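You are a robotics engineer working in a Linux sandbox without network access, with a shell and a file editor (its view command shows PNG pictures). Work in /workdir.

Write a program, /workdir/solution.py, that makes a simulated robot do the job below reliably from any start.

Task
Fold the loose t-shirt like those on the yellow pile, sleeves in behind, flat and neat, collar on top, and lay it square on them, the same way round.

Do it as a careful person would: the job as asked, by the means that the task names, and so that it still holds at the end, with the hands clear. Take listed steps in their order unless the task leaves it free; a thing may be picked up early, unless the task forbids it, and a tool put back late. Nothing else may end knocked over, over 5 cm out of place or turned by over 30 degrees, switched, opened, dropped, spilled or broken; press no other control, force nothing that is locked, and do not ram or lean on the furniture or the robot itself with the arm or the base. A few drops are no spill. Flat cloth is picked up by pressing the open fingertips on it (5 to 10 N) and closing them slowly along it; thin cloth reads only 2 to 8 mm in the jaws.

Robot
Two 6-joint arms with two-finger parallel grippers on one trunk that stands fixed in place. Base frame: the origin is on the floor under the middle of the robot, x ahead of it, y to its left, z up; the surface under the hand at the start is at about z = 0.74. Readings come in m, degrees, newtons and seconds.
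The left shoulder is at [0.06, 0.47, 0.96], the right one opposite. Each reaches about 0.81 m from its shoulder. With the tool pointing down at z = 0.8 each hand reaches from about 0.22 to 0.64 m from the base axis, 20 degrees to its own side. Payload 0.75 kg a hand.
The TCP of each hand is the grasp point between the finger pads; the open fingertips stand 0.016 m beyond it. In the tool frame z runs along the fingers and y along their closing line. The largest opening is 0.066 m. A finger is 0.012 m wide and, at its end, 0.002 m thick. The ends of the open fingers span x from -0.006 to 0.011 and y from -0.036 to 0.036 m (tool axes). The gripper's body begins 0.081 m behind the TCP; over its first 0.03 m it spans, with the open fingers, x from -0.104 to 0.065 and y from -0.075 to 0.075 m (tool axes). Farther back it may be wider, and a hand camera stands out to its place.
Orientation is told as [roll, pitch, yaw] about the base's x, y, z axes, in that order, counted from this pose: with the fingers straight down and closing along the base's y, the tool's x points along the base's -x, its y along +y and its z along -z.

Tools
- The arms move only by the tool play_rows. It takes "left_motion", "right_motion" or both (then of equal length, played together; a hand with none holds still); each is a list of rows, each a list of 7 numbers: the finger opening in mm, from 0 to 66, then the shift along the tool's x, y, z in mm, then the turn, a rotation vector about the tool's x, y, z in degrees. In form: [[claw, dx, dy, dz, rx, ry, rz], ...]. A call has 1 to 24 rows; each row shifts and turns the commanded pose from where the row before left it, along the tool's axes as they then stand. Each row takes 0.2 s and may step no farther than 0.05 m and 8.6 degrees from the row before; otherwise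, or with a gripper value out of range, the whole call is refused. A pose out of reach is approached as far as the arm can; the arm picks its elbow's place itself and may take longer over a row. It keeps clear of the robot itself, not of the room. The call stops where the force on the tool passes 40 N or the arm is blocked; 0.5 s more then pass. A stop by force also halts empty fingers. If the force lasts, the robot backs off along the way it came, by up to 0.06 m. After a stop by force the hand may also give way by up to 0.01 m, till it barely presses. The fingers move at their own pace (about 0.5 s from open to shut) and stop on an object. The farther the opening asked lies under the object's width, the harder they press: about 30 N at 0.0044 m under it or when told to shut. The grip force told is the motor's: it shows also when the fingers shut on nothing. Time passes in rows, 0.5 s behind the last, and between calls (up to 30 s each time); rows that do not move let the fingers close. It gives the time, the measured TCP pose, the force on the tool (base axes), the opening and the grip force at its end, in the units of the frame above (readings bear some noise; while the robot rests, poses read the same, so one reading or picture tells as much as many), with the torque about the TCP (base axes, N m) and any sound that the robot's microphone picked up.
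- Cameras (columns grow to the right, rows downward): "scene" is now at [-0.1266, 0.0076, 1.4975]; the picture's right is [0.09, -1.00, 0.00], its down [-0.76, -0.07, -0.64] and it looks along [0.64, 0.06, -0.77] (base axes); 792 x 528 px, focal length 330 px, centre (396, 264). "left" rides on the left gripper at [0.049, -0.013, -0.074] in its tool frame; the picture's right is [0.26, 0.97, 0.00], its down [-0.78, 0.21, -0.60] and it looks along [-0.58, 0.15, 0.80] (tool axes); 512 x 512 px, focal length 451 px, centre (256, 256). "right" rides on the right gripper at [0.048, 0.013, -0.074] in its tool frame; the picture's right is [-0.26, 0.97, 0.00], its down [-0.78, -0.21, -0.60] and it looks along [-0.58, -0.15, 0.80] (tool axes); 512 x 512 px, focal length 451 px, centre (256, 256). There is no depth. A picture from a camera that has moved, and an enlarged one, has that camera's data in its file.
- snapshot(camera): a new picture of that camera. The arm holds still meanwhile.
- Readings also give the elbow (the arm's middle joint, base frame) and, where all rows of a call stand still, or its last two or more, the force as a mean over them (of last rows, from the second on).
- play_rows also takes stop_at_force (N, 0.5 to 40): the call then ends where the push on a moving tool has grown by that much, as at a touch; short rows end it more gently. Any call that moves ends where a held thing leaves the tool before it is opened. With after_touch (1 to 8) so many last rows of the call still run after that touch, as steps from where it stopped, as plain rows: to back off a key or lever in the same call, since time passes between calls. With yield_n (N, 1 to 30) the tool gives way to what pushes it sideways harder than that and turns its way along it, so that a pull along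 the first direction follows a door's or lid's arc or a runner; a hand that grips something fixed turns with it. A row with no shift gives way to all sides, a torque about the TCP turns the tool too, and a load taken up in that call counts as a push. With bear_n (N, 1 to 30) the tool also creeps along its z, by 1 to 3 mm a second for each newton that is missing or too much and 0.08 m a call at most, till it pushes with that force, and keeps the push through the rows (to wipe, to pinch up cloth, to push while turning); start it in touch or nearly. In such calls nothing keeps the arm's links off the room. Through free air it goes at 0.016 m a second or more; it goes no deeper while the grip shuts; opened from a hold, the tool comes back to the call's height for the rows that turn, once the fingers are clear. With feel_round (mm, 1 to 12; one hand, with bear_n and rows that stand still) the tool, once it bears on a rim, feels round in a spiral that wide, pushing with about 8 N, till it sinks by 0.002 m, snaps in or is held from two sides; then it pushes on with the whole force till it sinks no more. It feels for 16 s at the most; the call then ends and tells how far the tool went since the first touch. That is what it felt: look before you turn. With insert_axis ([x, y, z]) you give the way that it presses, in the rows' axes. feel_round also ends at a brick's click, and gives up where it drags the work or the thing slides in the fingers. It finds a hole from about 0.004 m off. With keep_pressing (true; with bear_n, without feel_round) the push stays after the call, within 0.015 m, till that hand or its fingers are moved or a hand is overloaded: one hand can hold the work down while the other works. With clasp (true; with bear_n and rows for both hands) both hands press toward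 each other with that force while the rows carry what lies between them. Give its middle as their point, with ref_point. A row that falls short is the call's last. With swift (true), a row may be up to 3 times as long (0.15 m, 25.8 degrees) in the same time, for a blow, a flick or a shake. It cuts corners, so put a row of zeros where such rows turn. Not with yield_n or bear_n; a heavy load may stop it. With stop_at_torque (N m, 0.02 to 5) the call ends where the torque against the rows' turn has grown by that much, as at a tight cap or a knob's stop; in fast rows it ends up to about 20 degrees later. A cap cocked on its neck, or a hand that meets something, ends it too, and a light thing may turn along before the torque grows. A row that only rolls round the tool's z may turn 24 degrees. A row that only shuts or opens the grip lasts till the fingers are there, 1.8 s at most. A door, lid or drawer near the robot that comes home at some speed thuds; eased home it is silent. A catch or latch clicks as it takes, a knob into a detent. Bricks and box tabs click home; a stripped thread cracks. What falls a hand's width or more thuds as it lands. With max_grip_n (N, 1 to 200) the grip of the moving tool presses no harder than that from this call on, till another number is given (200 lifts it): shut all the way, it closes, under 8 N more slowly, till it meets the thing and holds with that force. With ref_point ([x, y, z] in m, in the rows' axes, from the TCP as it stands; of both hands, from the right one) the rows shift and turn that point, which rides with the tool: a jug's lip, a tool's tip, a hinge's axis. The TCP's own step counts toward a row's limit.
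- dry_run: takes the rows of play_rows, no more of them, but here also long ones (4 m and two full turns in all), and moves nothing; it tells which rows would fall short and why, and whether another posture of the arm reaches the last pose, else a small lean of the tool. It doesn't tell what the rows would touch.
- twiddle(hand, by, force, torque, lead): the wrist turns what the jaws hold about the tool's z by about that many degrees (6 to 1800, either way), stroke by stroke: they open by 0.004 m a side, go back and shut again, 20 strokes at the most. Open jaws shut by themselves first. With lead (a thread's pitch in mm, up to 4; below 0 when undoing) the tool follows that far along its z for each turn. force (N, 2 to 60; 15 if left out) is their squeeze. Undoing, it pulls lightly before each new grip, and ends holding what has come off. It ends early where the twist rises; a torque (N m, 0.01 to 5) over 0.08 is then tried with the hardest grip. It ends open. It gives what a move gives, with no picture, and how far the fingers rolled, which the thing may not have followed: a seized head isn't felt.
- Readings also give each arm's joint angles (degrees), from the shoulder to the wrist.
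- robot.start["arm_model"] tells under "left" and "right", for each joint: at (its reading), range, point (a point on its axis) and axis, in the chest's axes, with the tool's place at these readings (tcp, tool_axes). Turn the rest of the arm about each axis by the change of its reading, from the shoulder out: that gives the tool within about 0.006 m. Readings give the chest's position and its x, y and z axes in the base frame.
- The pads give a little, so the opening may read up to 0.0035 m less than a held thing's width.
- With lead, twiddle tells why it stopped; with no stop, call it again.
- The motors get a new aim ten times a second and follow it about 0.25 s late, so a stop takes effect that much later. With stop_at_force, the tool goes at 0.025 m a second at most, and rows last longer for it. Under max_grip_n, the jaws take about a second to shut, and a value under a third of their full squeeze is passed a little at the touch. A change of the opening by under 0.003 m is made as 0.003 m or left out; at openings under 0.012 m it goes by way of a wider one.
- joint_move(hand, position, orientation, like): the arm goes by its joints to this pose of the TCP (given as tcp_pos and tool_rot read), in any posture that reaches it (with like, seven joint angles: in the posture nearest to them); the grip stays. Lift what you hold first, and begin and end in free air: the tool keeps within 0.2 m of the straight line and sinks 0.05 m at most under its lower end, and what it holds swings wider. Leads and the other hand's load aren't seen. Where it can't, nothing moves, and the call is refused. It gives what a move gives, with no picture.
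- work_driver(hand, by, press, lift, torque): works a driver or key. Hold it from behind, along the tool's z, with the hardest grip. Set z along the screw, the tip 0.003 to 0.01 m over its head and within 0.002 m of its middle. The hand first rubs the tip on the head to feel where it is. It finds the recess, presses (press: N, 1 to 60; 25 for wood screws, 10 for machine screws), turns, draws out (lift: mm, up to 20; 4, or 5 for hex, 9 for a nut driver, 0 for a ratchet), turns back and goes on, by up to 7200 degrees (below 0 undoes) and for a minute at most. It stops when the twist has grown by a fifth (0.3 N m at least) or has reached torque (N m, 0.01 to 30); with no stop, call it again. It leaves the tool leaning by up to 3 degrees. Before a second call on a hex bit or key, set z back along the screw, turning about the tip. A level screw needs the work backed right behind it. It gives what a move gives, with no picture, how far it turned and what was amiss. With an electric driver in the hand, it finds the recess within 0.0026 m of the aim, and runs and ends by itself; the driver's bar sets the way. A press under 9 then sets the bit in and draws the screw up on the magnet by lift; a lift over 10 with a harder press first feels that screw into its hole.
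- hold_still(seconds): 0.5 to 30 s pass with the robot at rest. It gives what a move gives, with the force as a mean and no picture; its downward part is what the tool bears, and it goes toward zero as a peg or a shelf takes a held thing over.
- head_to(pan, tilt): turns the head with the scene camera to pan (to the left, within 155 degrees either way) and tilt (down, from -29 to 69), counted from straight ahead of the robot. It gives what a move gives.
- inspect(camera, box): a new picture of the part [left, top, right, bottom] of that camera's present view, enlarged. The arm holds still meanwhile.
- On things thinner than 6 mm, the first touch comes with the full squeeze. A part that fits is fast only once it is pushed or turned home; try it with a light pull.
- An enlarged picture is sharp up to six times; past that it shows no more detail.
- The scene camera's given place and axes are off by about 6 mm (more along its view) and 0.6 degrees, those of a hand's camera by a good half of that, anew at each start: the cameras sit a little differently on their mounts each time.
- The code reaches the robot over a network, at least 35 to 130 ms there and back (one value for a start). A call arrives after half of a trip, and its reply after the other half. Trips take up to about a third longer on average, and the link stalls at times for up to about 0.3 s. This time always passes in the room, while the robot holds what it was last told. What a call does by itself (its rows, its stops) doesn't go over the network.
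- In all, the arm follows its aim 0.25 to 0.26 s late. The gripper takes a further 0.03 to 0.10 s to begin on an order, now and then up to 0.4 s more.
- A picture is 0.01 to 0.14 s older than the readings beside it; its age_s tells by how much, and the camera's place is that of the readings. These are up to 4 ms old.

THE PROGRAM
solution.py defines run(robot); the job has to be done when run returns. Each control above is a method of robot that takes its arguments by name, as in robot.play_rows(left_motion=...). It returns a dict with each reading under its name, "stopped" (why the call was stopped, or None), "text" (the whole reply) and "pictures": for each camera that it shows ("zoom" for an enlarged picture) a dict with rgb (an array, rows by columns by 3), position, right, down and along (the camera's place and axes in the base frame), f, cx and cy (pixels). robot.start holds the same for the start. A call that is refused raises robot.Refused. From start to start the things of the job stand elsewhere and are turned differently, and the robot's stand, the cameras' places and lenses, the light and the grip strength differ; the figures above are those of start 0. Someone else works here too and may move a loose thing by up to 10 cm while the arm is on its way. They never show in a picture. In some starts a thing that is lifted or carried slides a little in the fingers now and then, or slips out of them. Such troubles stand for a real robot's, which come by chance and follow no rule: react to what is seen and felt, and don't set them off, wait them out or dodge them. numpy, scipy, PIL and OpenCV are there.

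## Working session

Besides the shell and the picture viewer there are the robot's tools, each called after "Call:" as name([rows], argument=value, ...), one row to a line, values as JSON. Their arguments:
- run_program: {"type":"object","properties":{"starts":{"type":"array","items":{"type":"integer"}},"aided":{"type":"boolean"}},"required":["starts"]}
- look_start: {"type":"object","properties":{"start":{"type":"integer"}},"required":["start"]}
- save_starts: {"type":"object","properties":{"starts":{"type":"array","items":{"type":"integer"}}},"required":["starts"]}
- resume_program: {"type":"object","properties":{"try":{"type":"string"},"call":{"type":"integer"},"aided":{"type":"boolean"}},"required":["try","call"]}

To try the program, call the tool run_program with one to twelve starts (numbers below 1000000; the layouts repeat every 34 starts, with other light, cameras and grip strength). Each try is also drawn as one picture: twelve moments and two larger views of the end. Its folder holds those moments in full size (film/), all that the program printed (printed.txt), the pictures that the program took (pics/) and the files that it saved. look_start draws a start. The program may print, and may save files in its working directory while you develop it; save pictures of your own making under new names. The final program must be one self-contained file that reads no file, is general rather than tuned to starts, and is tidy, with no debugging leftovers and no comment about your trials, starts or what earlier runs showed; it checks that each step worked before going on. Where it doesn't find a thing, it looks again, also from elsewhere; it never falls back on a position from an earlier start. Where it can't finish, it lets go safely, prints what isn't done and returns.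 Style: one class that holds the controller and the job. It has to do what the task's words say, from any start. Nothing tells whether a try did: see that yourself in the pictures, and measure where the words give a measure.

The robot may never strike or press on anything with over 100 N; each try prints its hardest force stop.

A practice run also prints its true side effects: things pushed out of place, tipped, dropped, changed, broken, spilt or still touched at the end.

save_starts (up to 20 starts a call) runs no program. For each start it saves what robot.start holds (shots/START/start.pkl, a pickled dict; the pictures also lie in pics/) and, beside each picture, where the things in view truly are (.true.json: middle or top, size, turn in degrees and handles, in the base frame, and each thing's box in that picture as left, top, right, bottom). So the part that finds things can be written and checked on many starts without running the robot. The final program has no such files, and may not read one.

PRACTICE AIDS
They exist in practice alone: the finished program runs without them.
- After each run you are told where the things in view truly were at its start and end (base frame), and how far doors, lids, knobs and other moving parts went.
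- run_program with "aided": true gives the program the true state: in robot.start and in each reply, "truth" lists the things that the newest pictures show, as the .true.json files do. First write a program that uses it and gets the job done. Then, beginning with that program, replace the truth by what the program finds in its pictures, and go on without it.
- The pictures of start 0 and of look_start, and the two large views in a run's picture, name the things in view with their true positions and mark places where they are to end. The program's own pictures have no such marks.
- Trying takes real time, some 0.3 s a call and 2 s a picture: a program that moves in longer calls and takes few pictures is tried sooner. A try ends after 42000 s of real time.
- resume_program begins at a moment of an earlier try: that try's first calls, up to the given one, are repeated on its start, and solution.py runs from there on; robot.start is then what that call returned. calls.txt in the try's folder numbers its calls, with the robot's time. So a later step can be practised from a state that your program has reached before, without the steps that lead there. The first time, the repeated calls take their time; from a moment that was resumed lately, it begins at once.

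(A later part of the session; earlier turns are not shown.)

Call:
run_program(starts=[0,1,2,3,4,5,8,9,12,14,16,19], aided=true)

```text
start 0: the program ran to its end; ended at 252 s after 151 calls; force stops 0; side effects: none; picture: runs/014_start0/film.png
truly, at the start (base frame, m): loose t-shirt middle [0.479, 0.049, 0.742], its own corners (two of the hem, then the upper outer ends) [[0.263, -0.138, 0.742], [0.234, 0.194, 0.742], [0.572, 0.31, 0.743], [0.616, -0.193, 0.743]], the middle of its top edge [0.681, 0.066, 0.742], 100% lying open; folded t-shirt middle [0.484, 0.467, 0.792], turned -77.0 degrees; folded t-shirt middle [0.49, 0.464, 0.771], turned -76.0 degrees
truly, at the end (base frame, m): loose t-shirt middle [0.452, 0.465, 0.823], its own corners (two of the hem, then the upper outer ends) [[0.557, 0.491, 0.815], [0.547, 0.372, 0.824], [0.463, 0.527, 0.826], [0.464, 0.412, 0.831]], the middle of its top edge [0.471, 0.54, 0.836], 25% lying open; watch strap box middle [0.328, -0.442, 0.748], turned -86.0 degrees; folded t-shirt middle [0.497, 0.456, 0.792], turned -70.0 degrees; earphone box middle [0.428, -0.442, 0.748], turned -95.0 degrees; folded t-shirt middle [0.502, 0.449, 0.771], turned -69.0 degrees; folded t-shirt middle [0.506, 0.456, 0.75], turned -70.0 degrees; kraft mailer left inner wall middle [0.343, -0.587, 0.741], turned to 0.0 degrees (shut 90.0, open 0.0); kraft mailer left wall top middle [0.343, -0.618, 0.741], turned to 0.0 degrees (shut 90.0, open 0.0)
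truly, parts that move: kraft mailer left inner wall turns from 90 (shut) to 0 (open) degrees: 0 at the start, 0 to 0 on the way, 0 at the end; kraft mailer left wall top turns from 90 (shut) to 0 (open) degrees: 0 at the start, 0 to 0 on the way, 0 at the end; kraft mailer left outer wall turns from 90 (shut) to 0 (open) degrees: -0 at the start, -0 to -0 on the way, -0 at the end; kraft mailer left front ear turns from 90 (shut) to 0 (open) degrees: -0 at the start, -0 to -0 on the way, -0 at the end

start 1: the program ran to its end; ended at 275 s after 146 calls; force stops 1, the hardest at 40 N; side effects: none; picture: runs/014_start1/film.png
truly, at the start (base frame, m): loose t-shirt middle [0.479, 0.049, 0.742], its own corners (two of the hem, then the upper outer ends) [[0.263, -0.138, 0.742], [0.234, 0.194, 0.742], [0.572, 0.31, 0.743], [0.616, -0.193, 0.743]], the middle of its top edge [0.681, 0.066, 0.742], 100% lying open; folded t-shirt middle [0.481, 0.433, 0.792], turned -86.0 degrees; folded t-shirt middle [0.487, 0.43, 0.771], turned -85.0 degrees; watch strap box middle [0.328, -0.442, 0.748], turned -86.0 degrees; earphone box middle [0.428, -0.442, 0.748], turned -95.0 degrees; folded t-shirt middle [0.493, 0.434, 0.75], turned -88.0 degrees
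truly, at the end (base frame, m): loose t-shirt middle [0.494, 0.434, 0.814], its own corners (two of the hem, then the upper outer ends) [[0.601, 0.449, 0.806], [0.6, 0.398, 0.811], [0.517, 0.484, 0.816], [0.514, 0.377, 0.811]], the middle of its top edge [0.591, 0.425, 0.811], 26% lying open; folded t-shirt middle [0.474, 0.438, 0.792], turned -86.0 degrees; watch strap box middle [0.328, -0.442, 0.748], turned -86.0 degrees; folded t-shirt middle [0.481, 0.436, 0.771], turned -85.0 degrees; earphone box middle [0.428, -0.442, 0.748], turned -95.0 degrees; folded t-shirt middle [0.485, 0.438, 0.75], turned -86.0 degrees; kraft mailer left inner wall middle [0.343, -0.587, 0.741], turned to 0.0 degrees (shut 90.0, open 0.0)
truly, parts that move: kraft mailer left inner wall turns from 90 (shut) to 0 (open) degrees: 0 at the start, 0 to 0 on the way, 0 at the end; kraft mailer left wall top turns from 90 (shut) to 0 (open) degrees: 0 at the start, 0 to 0 on the way, 0 at the end

start 2: the program ran to its end; ended at 330 s after 223 calls; force stops 0; side effects: none; picture: runs/014_start2/film.png
truly, at the start (base frame, m): loose t-shirt middle [0.479, 0.049, 0.742], its own corners (two of the hem, then the upper outer ends) [[0.263, -0.138, 0.742], [0.234, 0.194, 0.742], [0.572, 0.31, 0.743], [0.616, -0.193, 0.743]], the middle of its top edge [0.681, 0.066, 0.742], 100% lying open; folded t-shirt middle [0.478, 0.44, 0.792], turned -89.0 degrees; folded t-shirt middle [0.485, 0.434, 0.771], turned -88.0 degrees; watch strap box middle [0.328, -0.442, 0.748], turned -86.0 degrees; earphone box middle [0.428, -0.442, 0.748], turned -95.0 degrees; folded t-shirt middle [0.487, 0.438, 0.75], turned -91.0 degrees
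truly, at the end (base frame, m): loose t-shirt middle [0.493, 0.418, 0.814], its own corners (two of the hem, then the upper outer ends) [[0.549, 0.45, 0.819], [0.608, 0.372, 0.8], [0.529, 0.454, 0.823], [0.516, 0.438, 0.807]], the middle of its top edge [0.579, 0.422, 0.809], 23% lying open; folded t-shirt middle [0.484, 0.457, 0.792], turned -87.0 degrees; watch strap box middle [0.328, -0.442, 0.748], turned -86.0 degrees; folded t-shirt middle [0.49, 0.454, 0.771], turned -86.0 degrees; earphone box middle [0.428, -0.442, 0.748], turned -95.0 degrees; folded t-shirt middle [0.495, 0.452, 0.75], turned -86.0 degrees; kraft mailer left inner wall middle [0.343, -0.587, 0.741], turned to 0.0 degrees (shut 90.0, open 0.0)
truly, parts that move: kraft mailer left inner wall turns from 90 (shut) to 0 (open) degrees: 0 at the start, 0 to 0 on the way, 0 at the end; kraft mailer left wall top turns from 90 (shut) to 0 (open) degrees: 0 at the start, 0 to 0 on the way, 0 at the end; kraft mailer left outer wall turns from 90 (shut) to 0 (open) degrees: -0 at the start, -0 to -0 on the way, -0 at the end; kraft mailer left front ear turns from 90 (shut) to 0 (open) degrees: -0 at the start, -0 to -0 on the way, -0 at the end

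start 3: the program ran to its end; ended at 244 s after 150 calls; force stops 0; side effects: none; picture: runs/014_start3/film.png
truly, at the start (base frame, m): loose t-shirt middle [0.479, 0.049, 0.742], its own corners (two of the hem, then the upper outer ends) [[0.263, -0.138, 0.742], [0.234, 0.194, 0.742], [0.572, 0.31, 0.743], [0.616, -0.193, 0.743]], the middle of its top edge [0.681, 0.066, 0.742], 100% lying open; folded t-shirt middle [0.472, 0.479, 0.792], turned -103.0 degrees; folded t-shirt middle [0.473, 0.466, 0.771], turned -102.0 degrees
truly, at the end (base frame, m): loose t-shirt middle [0.452, 0.471, 0.818], its own corners (two of the hem, then the upper outer ends) [[0.56, 0.48, 0.812], [0.564, 0.423, 0.827], [0.432, 0.484, 0.84], [0.467, 0.436, 0.809]], the middle of its top edge [0.486, 0.408, 0.833], 27% lying open; folded t-shirt middle [0.474, 0.48, 0.792], turned -105.0 degrees; watch strap box middle [0.328, -0.442, 0.748], turned -86.0 degrees; folded t-shirt middle [0.474, 0.469, 0.771], turned -104.0 degrees; earphone box middle [0.428, -0.442, 0.748], turned -95.0 degrees; folded t-shirt middle [0.479, 0.473, 0.75], turned -105.0 degrees; kraft mailer left inner wall middle [0.343, -0.587, 0.741], turned to 0.0 degrees (shut 90.0, open 0.0); kraft mailer left wall top middle [0.343, -0.618, 0.741], turned to 0.0 degrees (shut 90.0, open 0.0)
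truly, parts that move: kraft mailer left inner wall turns from 90 (shut) to 0 (open) degrees: 0 at the start, 0 to 0 on the way, 0 at the end; kraft mailer left wall top turns from 90 (shut) to 0 (open) degrees: 0 at the start, 0 to 0 on the way, 0 at the end

start 4: the program ran to its end; ended at 281 s after 171 calls; force stops 2, the hardest at 51 N; side effects: kid pile was pushed out of place; picture: runs/014_start4/film.png
truly, at the start (base frame, m): loose t-shirt middle [0.479, 0.049, 0.742], its own corners (two of the hem, then the upper outer ends) [[0.263, -0.138, 0.742], [0.234, 0.194, 0.742], [0.572, 0.31, 0.743], [0.616, -0.193, 0.743]], the middle of its top edge [0.681, 0.066, 0.742], 100% lying open; folded t-shirt middle [0.431, 0.459, 0.792], turned -110.0 degrees; folded t-shirt middle [0.431, 0.45, 0.771], turned -108.0 degrees; folded t-shirt middle [0.438, 0.456, 0.75], turned -111.0 degrees
truly, at the end (base frame, m): loose t-shirt middle [0.445, 0.438, 0.782], its own corners (two of the hem, then the upper outer ends) [[0.563, 0.531, 0.814], [0.529, 0.388, 0.783], [0.443, 0.379, 0.762], [0.465, 0.37, 0.762]], the middle of its top edge [0.485, 0.347, 0.742], 30% lying open; watch strap box middle [0.328, -0.442, 0.748], turned -86.0 degrees; folded t-shirt middle [0.51, 0.526, 0.792], turned -85.0 degrees; earphone box middle [0.428, -0.442, 0.748], turned -95.0 degrees; folded t-shirt middle [0.516, 0.523, 0.771], turned -85.0 degrees; folded t-shirt middle [0.518, 0.522, 0.75], turned -87.0 degrees; kraft mailer left inner wall middle [0.343, -0.587, 0.741], turned to 0.0 degrees (shut 90.0, open 0.0); kraft mailer left wall top middle [0.343, -0.618, 0.741], turned to 0.0 degrees (shut 90.0, open 0.0)
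truly, parts that move: kraft mailer left inner wall turns from 90 (shut) to 0 (open) degrees: 0 at the start, 0 to 0 on the way, 0 at the end; kraft mailer left wall top turns from 90 (shut) to 0 (open) degrees: 0 at the start, 0 to 0 on the way, 0 at the end; kraft mailer left outer wall turns from 90 (shut) to 0 (open) degrees: -0 at the start, -0 to -0 on the way, -0 at the end

start 5: the program ran to its end; ended at 33 s after 24 calls; force stops 0; side effects: none; picture: runs/014_start5/film.png
truly, at the start (base frame, m): loose t-shirt middle [0.479, 0.049, 0.742], its own corners (two of the hem, then the upper outer ends) [[0.263, -0.138, 0.742], [0.234, 0.194, 0.742], [0.572, 0.31, 0.743], [0.616, -0.193, 0.743]], the middle of its top edge [0.681, 0.066, 0.742], 100% lying open; watch strap box middle [0.328, -0.442, 0.748], turned -86.0 degrees; folded t-shirt middle [0.441, 0.445, 0.792], turned -90.0 degrees; earphone box middle [0.428, -0.442, 0.748], turned -95.0 degrees; folded t-shirt middle [0.448, 0.439, 0.771], turned -89.0 degrees
truly, at the end (base frame, m): loose t-shirt middle [0.53, 0.039, 0.743], its own corners (two of the hem, then the upper outer ends) [[0.7, -0.184, 0.745], [0.385, -0.191, 0.742], [0.277, 0.146, 0.741], [0.774, 0.143, 0.742]], the middle of its top edge [0.525, 0.24, 0.742], 100% lying open; folded t-shirt middle [0.441, 0.445, 0.792], turned -90.0 degrees; folded t-shirt middle [0.448, 0.439, 0.771], turned -89.0 degrees; watch strap box middle [0.328, -0.442, 0.748], turned -86.0 degrees; folded t-shirt middle [0.451, 0.443, 0.75], turned -91.0 degrees; earphone box middle [0.428, -0.442, 0.748], turned -95.0 degrees; kraft mailer left inner wall middle [0.343, -0.587, 0.741], turned to 0.0 degrees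 (shut 90.0, open 0.0)
truly, parts that move: kraft mailer left inner wall turns from 90 (shut) to 0 (open) degrees: 0 at the start, 0 to 0 on the way, 0 at the end
Not done: the shirt is not folded and on its pile, as the shirt's edge is not where it should be.

start 8: the program ran to its end; ended at 273 s after 152 calls; force stops 1, the hardest at 51 N; side effects: none; picture: runs/014_start8/film.png
truly, at the start (base frame, m): loose t-shirt middle [0.479, 0.049, 0.742], its own corners (two of the hem, then the upper outer ends) [[0.263, -0.137, 0.742], [0.234, 0.194, 0.742], [0.572, 0.31, 0.743], [0.616, -0.193, 0.743]], the middle of its top edge [0.681, 0.066, 0.742], 100% lying open; folded t-shirt middle [0.478, 0.449, 0.792], turned -75.0 degrees; folded t-shirt middle [0.484, 0.445, 0.771], turned -74.0 degrees; folded t-shirt middle [0.488, 0.455, 0.75], turned -77.0 degrees; earphone box middle [0.428, -0.442, 0.748], turned -95.0 degrees; watch strap box middle [0.328, -0.442, 0.748], turned -86.0 degrees
truly, at the end (base frame, m): loose t-shirt middle [0.423, 0.432, 0.825], its own corners (two of the hem, then the upper outer ends) [[0.522, 0.468, 0.807], [0.426, 0.411, 0.823], [0.414, 0.389, 0.839], [0.477, 0.44, 0.832]], the middle of its top edge [0.509, 0.374, 0.812], 22% lying open; folded t-shirt middle [0.477, 0.454, 0.792], turned -74.0 degrees; watch strap box middle [0.328, -0.442, 0.748], turned -86.0 degrees; folded t-shirt middle [0.483, 0.45, 0.771], turned -73.0 degrees; earphone box middle [0.428, -0.442, 0.748], turned -95.0 degrees; folded t-shirt middle [0.487, 0.457, 0.75], turned -75.0 degrees; kraft mailer left inner wall middle [0.343, -0.587, 0.741], turned to 0.0 degrees (shut 90.0, open 0.0)
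truly, parts that move: kraft mailer left inner wall turns from 90 (shut) to 0 (open) degrees: 0 at the start, 0 to 0 on the way, 0 at the end; kraft mailer left wall top turns from 90 (shut) to 0 (open) degrees: 0 at the start, 0 to 0 on the way, 0 at the end; kraft mailer left outer wall turns from 90 (shut) to 0 (open) degrees: -0 at the start, -0 to -0 on the way, -0 at the end; kraft mailer left front ear turns from 90 (shut) to 0 (open) degrees: -0 at the start, -0 to -0 on the way, -0 at the end

start 9: the program ran to its end; ended at 265 s after 174 calls; force stops 1, the hardest at 52 N; side effects: none; picture: runs/014_start9/film.png
truly, at the start (base frame, m): loose t-shirt middle [0.479, 0.049, 0.742], its own corners (two of the hem, then the upper outer ends) [[0.263, -0.138, 0.742], [0.234, 0.194, 0.742], [0.572, 0.31, 0.743], [0.616, -0.193, 0.743]], the middle of its top edge [0.681, 0.066, 0.742], 100% lying open; folded t-shirt middle [0.433, 0.446, 0.792], turned -80.0 degrees; folded t-shirt middle [0.44, 0.445, 0.771], turned -79.0 degrees; folded t-shirt middle [0.444, 0.452, 0.75], turned -81.0 degrees
truly, at the end (base frame, m): loose t-shirt middle [0.423, 0.427, 0.816], its own corners (two of the hem, then the upper outer ends) [[0.512, 0.485, 0.813], [0.543, 0.439, 0.815], [0.414, 0.448, 0.841], [0.468, 0.408, 0.81]], the middle of its top edge [0.486, 0.389, 0.837], 26% lying open; folded t-shirt middle [0.449, 0.447, 0.792], turned -75.0 degrees; folded t-shirt middle [0.454, 0.446, 0.771], turned -74.0 degrees; watch strap box middle [0.328, -0.442, 0.748], turned -86.0 degrees; folded t-shirt middle [0.456, 0.451, 0.75], turned -74.0 degrees; earphone box middle [0.428, -0.442, 0.748], turned -95.0 degrees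; kraft mailer left inner wall middle [0.343, -0.587, 0.741], turned to 0.0 degrees (shut 90.0, open 0.0)
truly, parts that move: kraft mailer left inner wall turns from 90 (shut) to 0 (open) degrees: 0 at the start, 0 to 0 on the way, 0 at the end; kraft mailer left wall top turns from 90 (shut) to 0 (open) degrees: 0 at the start, 0 to 0 on the way, 0 at the end; kraft mailer left outer wall turns from 90 (shut) to 0 (open) degrees: -0 at the start, -0 to -0 on the way, -0 at the end

start 12: the program ran to its end; ended at 284 s after 174 calls; force stops 0; side effects: none; picture: runs/014_start12/film.png
truly, at the start (base frame, m): loose t-shirt middle [0.479, 0.049, 0.742], its own corners (two of the hem, then the upper outer ends) [[0.263, -0.138, 0.742], [0.234, 0.194, 0.742], [0.572, 0.31, 0.743], [0.616, -0.193, 0.743]], the middle of its top edge [0.681, 0.066, 0.742], 100% lying open; watch strap box middle [0.328, -0.442, 0.748], turned -86.0 degrees; earphone box middle [0.428, -0.442, 0.748], turned -95.0 degrees
truly, at the end (base frame, m): loose t-shirt middle [0.486, 0.46, 0.791], its own corners (two of the hem, then the upper outer ends) [[0.463, 0.646, 0.798], [0.523, 0.581, 0.817], [0.516, 0.39, 0.752], [0.54, 0.39, 0.75]], the middle of its top edge [0.495, 0.349, 0.742], 29% lying open; watch strap box middle [0.328, -0.442, 0.748], turned -86.0 degrees; folded t-shirt middle [0.512, 0.539, 0.792], turned -82.0 degrees; earphone box middle [0.428, -0.442, 0.748], turned -95.0 degrees; folded t-shirt middle [0.529, 0.533, 0.771], turned -73.0 degrees; folded t-shirt middle [0.533, 0.537, 0.75], turned -74.0 degrees; kraft mailer left inner wall middle [0.343, -0.587, 0.741], turned to 0.0 degrees (shut 90.0, open 0.0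)
truly, parts that move: kraft mailer left inner wall turns from 90 (shut) to 0 (open) degrees: 0 at the start, 0 to 0 on the way, 0 at the end; kraft mailer left wall top turns from 90 (shut) to 0 (open) degrees: 0 at the start, 0 to 0 on the way, 0 at the end; kraft mailer left outer wall turns from 90 (shut) to 0 (open) degrees: -0 at the start, -0 to -0 on the way, -0 at the end; kraft mailer left front ear turns from 90 (shut) to 0 (open) degrees: -0 at the start, -0 to -0 on the way, -0 at the end

start 14: the program ran to its end; ended at 280 s after 157 calls; force stops 0; side effects: none; picture: runs/014_start14/film.png
truly, at the start (base frame, m): loose t-shirt middle [0.479, 0.049, 0.742], its own corners (two of the hem, then the upper outer ends) [[0.263, -0.138, 0.742], [0.234, 0.194, 0.742], [0.572, 0.31, 0.743], [0.616, -0.193, 0.743]], the middle of its top edge [0.681, 0.066, 0.742], 100% lying open; folded t-shirt middle [0.424, 0.467, 0.792], turned -88.0 degrees; folded t-shirt middle [0.43, 0.462, 0.771], turned -87.0 degrees; folded t-shirt middle [0.435, 0.466, 0.75], turned -90.0 degrees
truly, at the end (base frame, m): loose t-shirt middle [0.423, 0.466, 0.815], its own corners (two of the hem, then the upper outer ends) [[0.512, 0.454, 0.819], [0.526, 0.41, 0.814], [0.447, 0.514, 0.819], [0.434, 0.418, 0.814]], the middle of its top edge [0.518, 0.462, 0.823], 25% lying open; folded t-shirt middle [0.418, 0.48, 0.792], turned -90.0 degrees; folded t-shirt middle [0.424, 0.476, 0.771], turned -89.0 degrees; folded t-shirt middle [0.429, 0.475, 0.75], turned -88.0 degrees; watch strap box middle [0.328, -0.442, 0.748], turned -86.0 degrees; earphone box middle [0.428, -0.442, 0.748], turned -95.0 degrees; kraft mailer left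 inner wall middle [0.343, -0.587, 0.741], turned to 0.0 degrees (shut 90.0, open 0.0)
truly, parts that move: kraft mailer left inner wall turns from 90 (shut) to 0 (open) degrees: 0 at the start, 0 to 0 on the way, 0 at the end; kraft mailer left wall top turns from 90 (shut) to 0 (open) degrees: 0 at the start, 0 to 0 on the way, 0 at the end; kraft mailer left outer wall turns from 90 (shut) to 0 (open) degrees: -0 at the start, -0 to -0 on the way, -0 at the end; kraft mailer left front ear turns from 90 (shut) to 0 (open) degrees: -0 at the start, -0 to -0 on the way, -0 at the end

start 16: the program ran to its end; ended at 235 s after 150 calls; force stops 0; side effects: none; picture: runs/014_start16/film.png
truly, at the start (base frame, m): loose t-shirt middle [0.479, 0.049, 0.742], its own corners (two of the hem, then the upper outer ends) [[0.263, -0.138, 0.742], [0.234, 0.194, 0.742], [0.572, 0.31, 0.743], [0.616, -0.193, 0.743]], the middle of its top edge [0.681, 0.066, 0.742], 100% lying open; folded t-shirt middle [0.48, 0.451, 0.792], turned -77.0 degrees; folded t-shirt middle [0.487, 0.449, 0.771], turned -76.0 degrees; folded t-shirt middle [0.491, 0.457, 0.75], turned -78.0 degrees; watch strap box middle [0.328, -0.442, 0.748], turned -86.0 degrees; earphone box middle [0.428, -0.442, 0.748], turned -95.0 degrees
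truly, at the end (base frame, m): loose t-shirt middle [0.439, 0.48, 0.822], its own corners (two of the hem, then the upper outer ends) [[0.552, 0.499, 0.815], [0.564, 0.446, 0.829], [0.449, 0.528, 0.831], [0.451, 0.424, 0.83]], the middle of its top edge [0.464, 0.549, 0.835], 27% lying open; folded t-shirt middle [0.483, 0.47, 0.792], turned -73.0 degrees; watch strap box middle [0.328, -0.442, 0.748], turned -86.0 degrees; folded t-shirt middle [0.489, 0.466, 0.771], turned -71.0 degrees; earphone box middle [0.428, -0.442, 0.748], turned -95.0 degrees; folded t-shirt middle [0.494, 0.465, 0.75], turned -77.0 degrees; kraft mailer left inner wall middle [0.343, -0.587, 0.741], turned to 0.0 degrees (shut 90.0, open 0.0)
truly, parts that move: kraft mailer left inner wall turns from 90 (shut) to 0 (open) degrees: 0 at the start, 0 to 0 on the way, 0 at the end; kraft mailer left wall top turns from 90 (shut) to 0 (open) degrees: 0 at the start, 0 to 0 on the way, 0 at the end

start 19: the program ran to its end; ended at 293 s after 223 calls; force stops 0; side effects: none; picture: runs/014_start19/film.png
truly, at the start (base frame, m): loose t-shirt middle [0.479, 0.049, 0.742], its own corners (two of the hem, then the upper outer ends) [[0.263, -0.138, 0.742], [0.234, 0.194, 0.742], [0.572, 0.31, 0.743], [0.616, -0.193, 0.743]], the middle of its top edge [0.681, 0.066, 0.742], 100% lying open; folded t-shirt middle [0.501, 0.451, 0.792], turned -68.0 degrees; folded t-shirt middle [0.507, 0.443, 0.771], turned -67.0 degrees; folded t-shirt middle [0.51, 0.453, 0.75], turned -69.0 degrees; watch strap box middle [0.328, -0.442, 0.748], turned -86.0 degrees; earphone box middle [0.428, -0.442, 0.748], turned -95.0 degrees
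truly, at the end (base frame, m): loose t-shirt middle [0.413, -0.157, 0.751], its own corners (two of the hem, then the upper outer ends) [[0.318, -0.114, 0.746], [0.32, -0.188, 0.751], [0.358, -0.151, 0.75], [0.381, -0.205, 0.755]], the middle of its top edge [0.298, -0.142, 0.742], 27% lying open; watch strap box middle [0.328, -0.442, 0.748], turned -86.0 degrees; earphone box middle [0.428, -0.442, 0.748], turned -95.0 degrees; folded t-shirt middle [0.505, 0.441, 0.792], turned -69.0 degrees; folded t-shirt middle [0.51, 0.434, 0.771], turned -68.0 degrees; folded t-shirt middle [0.513, 0.444, 0.75], turned -71.0 degrees; kraft mailer left inner wall middle [0.343, -0.587, 0.741], turned to 0.0 degrees (shut 90.0, open 0.0); kraft mailer left wall top middle [0.343, -0.618, 0.741], turned to 0.0 degrees (shut 90.0, open 0.0)
truly, parts that move: kraft mailer left inner wall turns from 90 (shut) to 0 (open) degrees: 0 at the start, 0 to 0 on the way, 0 at the end; kraft mailer left wall top turns from 90 (shut) to 0 (open) degrees: 0 at the start, 0 to 0 on the way, 0 at the end
Not done: the shirt is not folded and on its pile, as the fingers get no hold of the cloth.
```

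```bash
cd /workdir/dev; python3 rows.py 014 260 0,1,2,3,4,8 'Lhover:-1@0.38,-0.14,0.76,0.17' 'Llift:-1@0.36,-0.14,0.80,0.17' 'Lhang:0@0.33,-0.14,0.90,0.2' 'Lhang:1@0.3,0.16,0.85,0.2' 'Llast@0.39,0.15,0.82,0.17' 'Plook:0@0.39,0.15,0.82,0.17' 6
```

```text
(no output)
```

View /workdir/view/a.png

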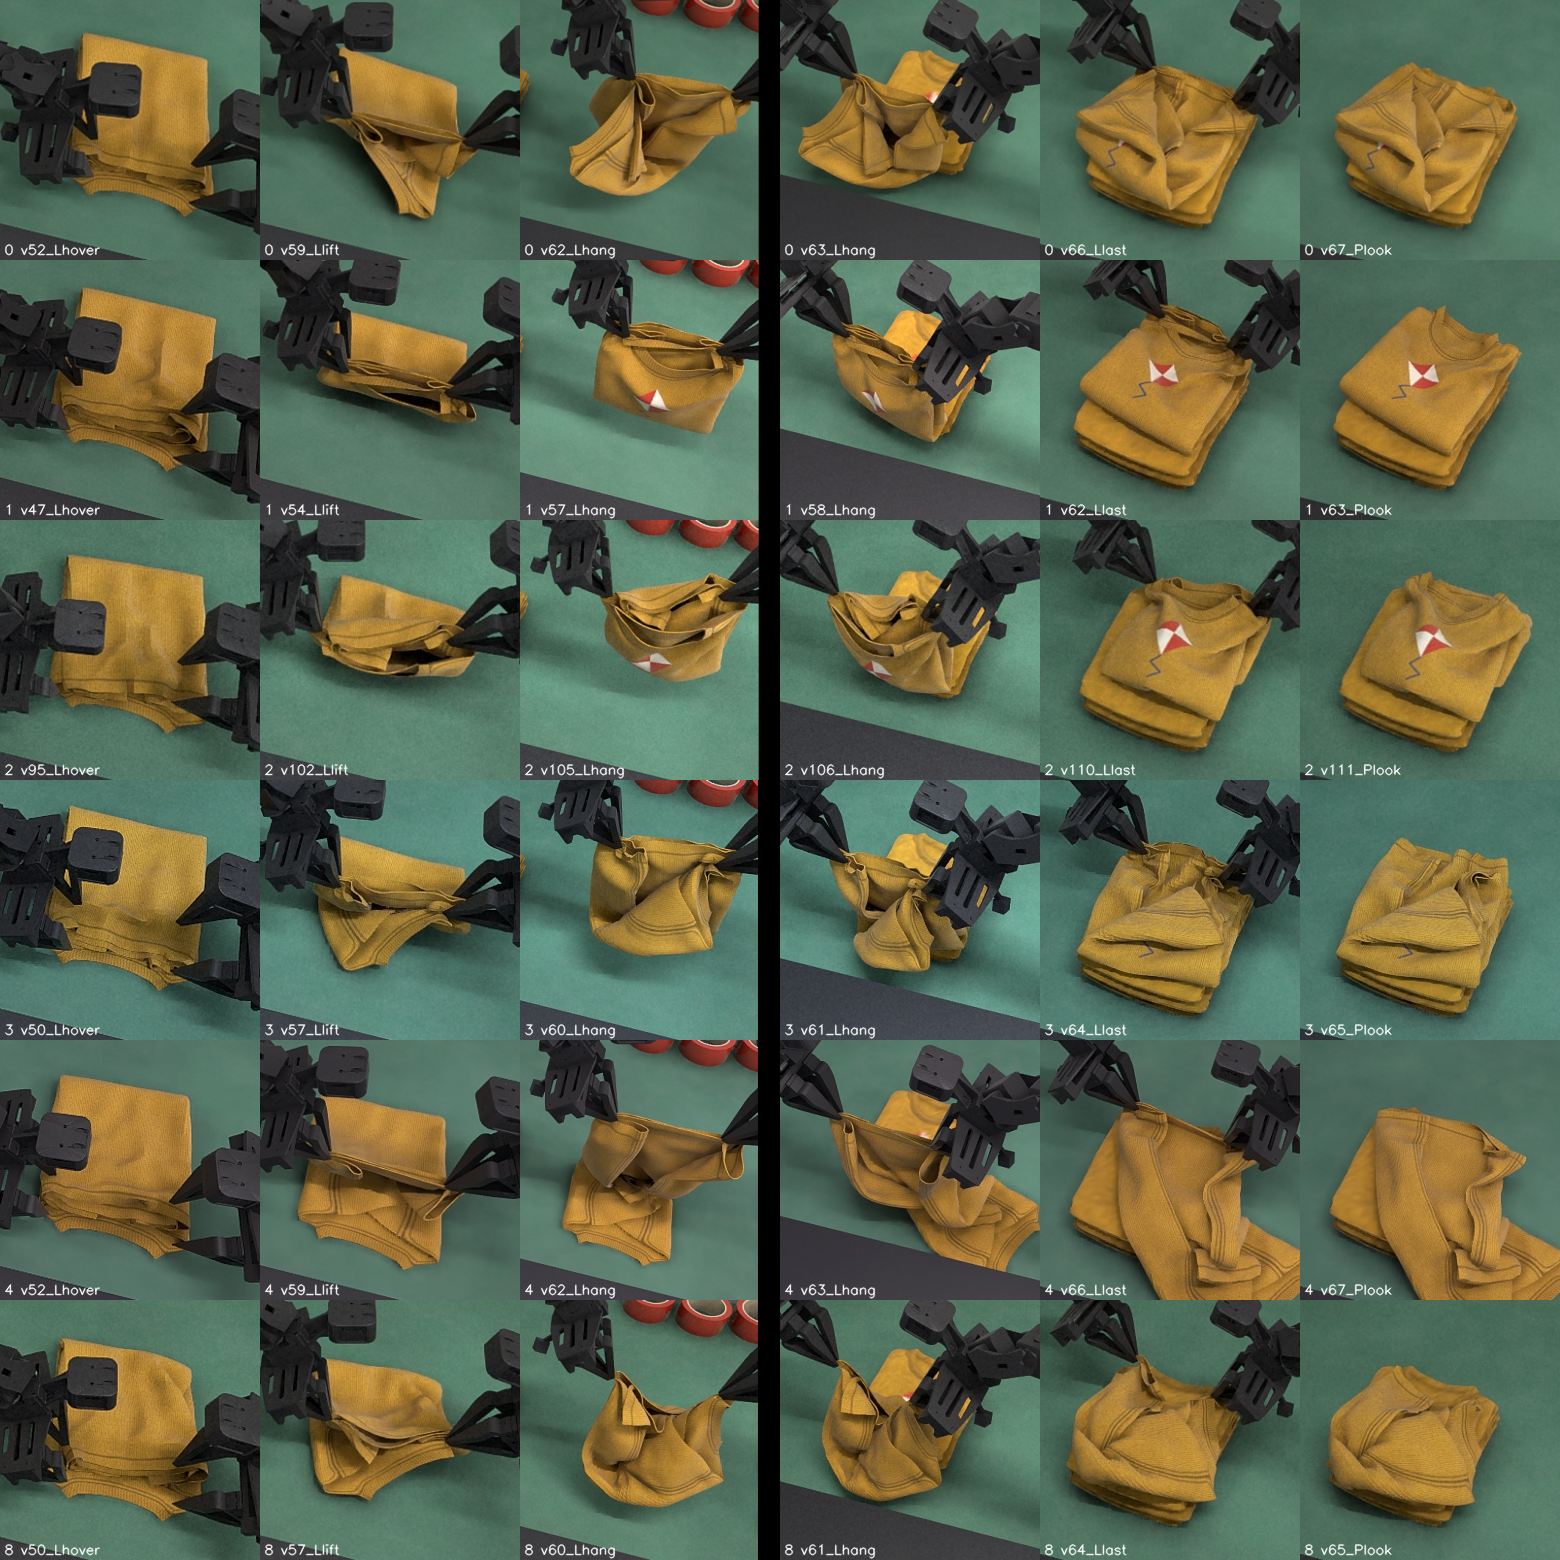

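```bash
cd /workdir/dev; python3 rows.py 014 260 9,12,14,16,19 'Lhover:-1@0.38,-0.14,0.76,0.17' 'Llift:-1@0.36,-0.14,0.80,0.17' 'Lhang:0@0.33,-0.14,0.90,0.2' 'Lhang:1@0.3,0.16,0.85,0.2' 'Llast@0.39,0.15,0.82,0.17' 'Plook:0@0.39,0.15,0.82,0.17' 6; cp ../view/a.png ../view/b.png; for s in 0 1 2 3 4 8 9 12 14 16 19; do echo "--- $(head -1 ../runs/014_start$s/log.txt)"; sed -n '/step lay_on_pile/,/step put_pile/p' ../runs/014_start$s/log.txt | grep -a -E '^aim|^tips|SETBACK|l:.*r:' | grep -a -v 'g=3[0-9].*g=3[0-9]' | sed 's/  */ /g' | sed -n '/^aim/,$p' | head -7 | cut -c1-175; done
```

```text
--- start 0 (0.042, 4)
aim left 52 [ 4.6 28.2] [-5.1 20.1] 0.96
tips left -0.0009999999999999662 [-5.283 -3.963 0. ]
aim right 48 [ 7.8 -7.8] [ 1.856 -1.871] 1.0
tips right -0.001999999999999967 [1.904 4.987 0. ]
 #112 n=5 l:[ 0.308 -0.089 0.745] e=[ 0 -3 8] F=[0 0 3] g=46.9 r:[ 0.316 -0.204 0.752] e=[ 7 7 14] F=[-7 -4 20] g=46.5 
 #115 n=10 l:[ 0.31 -0.091 0.744] e=[ 2 -5 11] F=[-1 0 3] g=9.1 r:[ 0.32 -0.203 0.755] e=[10 8 12] F=[0 1 4] g=12.3 ['stopped in row 9 (right hand): the held thing left the to
 #116 n=3 l:[ 0.312 -0.095 0.745] e=[ 1 -3 12] F=[-1 1 5] g=4.2 r:[ 0.323 -0.201 0.754] e=[3 2 9] F=[-4 -3 14] g=3.2 
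--- start 1 (0.052, 8)
aim left 62 [6.8 7.9] [-4. 17.8] 1.0
tips left 0.0010000000000000356 [-5.736 -1.484 0. ]
aim right 57 [ 7. -13.8] [-6.5 2.1] 1.0
tips right -0.01799999999999998 [-4.77 21.523 0. ]
 #101 n=5 l:[ 0.326 -0.071 0.75 ] e=[ 6 1 12] F=[-4 11 15] g=58.0 r:[ 0.319 -0.174 0.751] e=[ 6 9 13] F=[-6 -5 24] g=56.6 
 #104 n=12 l:[ 0.329 -0.074 0.751] e=[ 9 -3 12] F=[ 1 -1 10] g=7.6 r:[ 0.322 -0.175 0.75 ] e=[9 7 8] F=[ 2 -1 11] g=7.6 
 #107 n=6 l:[ 0.35 -0.071 0.824] e=[ -5 5 -27] F=[-1 -3 -2] g=7.0 r:[ 0.339 -0.184 0.836] e=[ -5 1 -15] F=[ 0 3 -4] g=6.4 
--- start 2 (0.042, 12)
aim left 61 [ 1.6 20.1] [5.3 3.2] 1.0
tips left None [ 5.288 -10.864 0. ]
aim right 55 [ 8.2 -17.3] [ 3.5 -17.4] 1.0
tips right -0.009999999999999974 [ 3.492 13.001 0. ]
 #107 n=5 l:[ 0.315 -0.088 0.752] e=[ 1 -3 14] F=[ 1 -2 1] g=47.0 r:[ 0.32 -0.192 0.757] e=[ 3 3 20] F=[-2 -1 3] g=47.0 ['right hand out of reach, approached as far as the arm
 #110 n=10 l:[ 0.315 -0.085 0.749] e=[2 0 9] F=[-1 -1 1] g=2.0 r:[ 0.317 -0.193 0.759] e=[ 1 2 10] F=[ 3 0 -3] g=0.0 
aim right 35 [ 5.2 -24.3] [ 8.7 -11.3] 1.0
--- start 3 (0.052, 4)
aim left 51 [ 5.2 14.5] [ 3.1 12.5] 1.0
tips left 0.0020000000000000365 [ 2.121 -1.16 0. ]
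aim right 42 [ 0.5 -14. ] [ -2.2 -10. ] 0.98
tips right -0.008999999999999973 [-0.599 12.077 0. ]
 #107 n=5 l:[ 0.325 -0.067 0.749] e=[ 2 -6 12] F=[0 1 4] g=58.0 r:[ 0.323 -0.179 0.748] e=[ 5 4 11] F=[-5 -8 19] g=56.8 
 #110 n=12 l:[ 0.329 -0.067 0.751] e=[ 7 -5 13] F=[ 2 -2 8] g=8.1 r:[ 0.325 -0.176 0.751] e=[ 7 7 12] F=[ 2 -1 12] g=7.2 
 #113 n=6 l:[ 0.355 -0.063 0.831] e=[ -4 3 -20] F=[-1 0 -3] g=3.8 r:[ 0.342 -0.186 0.84 ] e=[ -5 -2 -11] F=[-1 0 -4] g=6.4 
--- start 4 (0.042, 8)
aim left 60 [1.8 5.4] [-8.6 4.4] 1.0
tips left -0.013999999999999978 [ -8.854 -16.89 0. ]
aim right 52 [4.3 3.3] [ 12.5 -21.9] 1.0
tips right 0.025000000000000057 [ 12.477 -22.159 0. ]
 #114 n=5 l:[ 0.298 -0.072 0.746] e=[1 0 8] F=[ 0 -3 2] g=46.8 r:[ 0.314 -0.208 0.753] e=[ 0 3 15] F=[-2 -8 11] g=47.8 ['stopped in row 5 (right hand): the force on the tool p
 #117 n=10 l:[ 0.299 -0.074 0.745] e=[ 1 -2 11] F=[-1 1 4] g=37.2 r:[ 0.315 -0.208 0.752] e=[0 0 9] F=[ 2 -1 3] g=42.0 ['stopped in row 3 (right hand): the force on the tool p
 #118 n=9 l:[ 0.302 -0.078 0.747] e=[ 3 -4 13] F=[-2 3 7] g=3.6 r:[ 0.32 -0.204 0.753] e=[ 5 4 10] F=[ 0 -1 12] g=2.3 
--- start 8 (0.042, 4)
aim left 57 [7.3 7.3] [14.6 -3.4] 1.0
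tips left -0.010999999999999975 [ 14.93 -13.517 0. ]
aim right 51 [ 7.4 -13. ] [ 17.4 -21.6] 1.0
tips right 0.010000000000000044 [16.883 -6.449 0. ]
 #108 n=5 l:[ 0.316 -0.082 0.745] e=[ 3 -2 8] F=[0 0 2] g=46.7 r:[ 0.323 -0.201 0.75 ] e=[ 4 5 13] F=[-13 -18 32] g=48.6 
 #111 n=10 l:[ 0.317 -0.082 0.744] e=[ 4 -3 11] F=[ 0 -1 4] g=41.8 r:[ 0.322 -0.201 0.75 ] e=[4 5 9] F=[-1 0 3] g=47.1 ['stopped in row 2 (right hand): the force on the tool p
 #112 n=10 l:[ 0.318 -0.086 0.745] e=[ 1 -4 13] F=[-1 3 4] g=1.5 r:[ 0.326 -0.198 0.751] e=[ 4 3 10] F=[-1 0 10] g=2.1 
--- start 9 (0.052, 8)
aim left 53 [4.8 8.8] [21.3 17.1] 1.0
tips left None [21.304 10.937 0. ]
aim right 42 [ 5.8 -2.2] [15.8 -8. ] 1.0
tips right -0.003999999999999969 [15.907 6.916 0. ]
 #135 n=5 l:[ 0.322 -0.066 0.747] e=[ 2 -6 10] F=[0 2 7] g=59.1 r:[ 0.318 -0.193 0.75 ] e=[ 2 6 12] F=[-13 -17 28] g=57.5 
 #138 n=13 l:[ 0.322 -0.067 0.747] e=[ 2 -6 11] F=[-2 4 6] g=54.3 r:[ 0.317 -0.192 0.749] e=[1 6 8] F=[0 1 1] g=49.7 ['stopped in row 2 (right hand): the force on the tool pas
 #139 n=12 l:[ 0.323 -0.069 0.744] e=[ 2 -3 9] F=[0 2 5] g=2.4 r:[ 0.324 -0.188 0.75 ] e=[ 7 5 10] F=[ 0 -1 12] g=7.8 
--- start 12 (0.042, 12)
aim left 61 [ 5.5 13.1] [ 8.2 16.1] 1.0
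tips left None [8.059 6.897 0. ]
aim right 54 [13. 3.] [12.5 16. ] 1.0
tips right -0.009999999999999974 [12.453 12.847 0. ]
 #107 n=5 l:[ 0.32 -0.084 0.755] e=[ 3 -4 17] F=[ 2 -1 1] g=46.5 r:[ 0.322 -0.205 0.758] e=[ 2 3 20] F=[-4 -2 4] g=47.2 ['right hand out of reach, approached as far as the arm
 #110 n=10 l:[ 0.319 -0.08 0.75 ] e=[2 0 7] F=[ 1 -2 0] g=2.2 r:[ 0.321 -0.205 0.761] e=[ 1 3 12] F=[1 1 0] g=0.8 
 #113 n=6 l:[ 0.347 -0.078 0.834] e=[ -3 4 -17] F=[ 0 2 -3] g=2.2 r:[ 0.35 -0.206 0.857] e=[-2 2 6] F=[-1 0 -3] g=0.8 
--- start 14 (0.052, 4)
aim left 62 [0.8 4. ] [6.6 8.9] 1.0
tips left 0.01600000000000005 [ 6.631 13.027 0. ]
aim right 51 [ 9.1 -12. ] [-0.1 4.2] 1.0
tips right -0.01799999999999998 [-0.138 21. 0. ]
 #112 n=5 l:[ 0.329 -0.083 0.75 ] e=[ 2 -4 13] F=[-1 6 11] g=57.1 r:[ 0.329 -0.202 0.751] e=[ 4 3 14] F=[-6 -7 20] g=56.6 
 #115 n=12 l:[ 0.33 -0.084 0.748] e=[ 4 -5 10] F=[0 1 8] g=6.0 r:[ 0.331 -0.2 0.753] e=[ 7 5 11] F=[ 0 1 12] g=8.9 
 #118 n=6 l:[ 0.359 -0.075 0.824] e=[ -3 5 -27] F=[ 0 0 -3] g=5.5 r:[ 0.35 -0.207 0.841] e=[ -5 -2 -10] F=[ 0 1 -4] g=3.6 
--- start 16 (0.042, 8)
aim left 55 [ 3. -1.61] [15.8 -1.3] 1.0
tips left None [15.872 -0.474 0. ]
aim right 48 [ 5. -17.5] [ -0.9 -13.6] 1.0
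tips right -0.00499999999999997 [1.967 7.808 0. ]
 #107 n=5 l:[ 0.33 -0.057 0.752] e=[ 4 -6 15] F=[0 2 6] g=46.6 r:[ 0.304 -0.174 0.749] e=[ 2 4 11] F=[-2 -2 4] g=48.2 ['right hand out of reach, approached as far as the arm c
 #110 n=10 l:[ 0.333 -0.057 0.753] e=[ 7 -5 12] F=[ 0 -1 8] g=4.6 r:[ 0.305 -0.173 0.749] e=[ 3 4 10] F=[-2 -3 2] g=1.9 
 #113 n=6 l:[ 0.359 -0.052 0.828] e=[ -3 6 -23] F=[ 0 0 -4] g=4.5 r:[ 0.329 -0.179 0.848] e=[-2 1 -3] F=[-1 0 -4] g=1.9 
--- start 19 (0.052, 12)
aim left 61 [ 2.2 -4.5] [12.9 -9.9] 1.0
tips left None [13.086 -6.889 0. ]
aim right 45 [ 4.8 -13.7] [ 10.3 -23.4] 1.0
tips right -0.001999999999999967 [12.302 4.11 0. ]
 #110 n=5 l:[ 0.33 -0.069 0.758] e=[ 3 -3 20] F=[0 2 6] g=58.1 r:[ 0.321 -0.185 0.762] e=[ 2 5 25] F=[-3 -1 3] g=58.3 ['right hand out of reach, approached as far as the arm c
 #113 n=12 l:[ 0.328 -0.066 0.755] e=[1 0 8] F=[ 1 -1 0] g=0.0 r:[ 0.32 -0.186 0.769] e=[ 1 3 16] F=[ 1 1 -3] g=0.0 
 #116 n=3 l:[ 0.33 -0.066 0.777] e=[1 5 0] F=[-2 1 1] g=57.8 r:[ 0.328 -0.181 0.802] e=[ 5 5 25] F=[-1 0 2] g=57.8 
```

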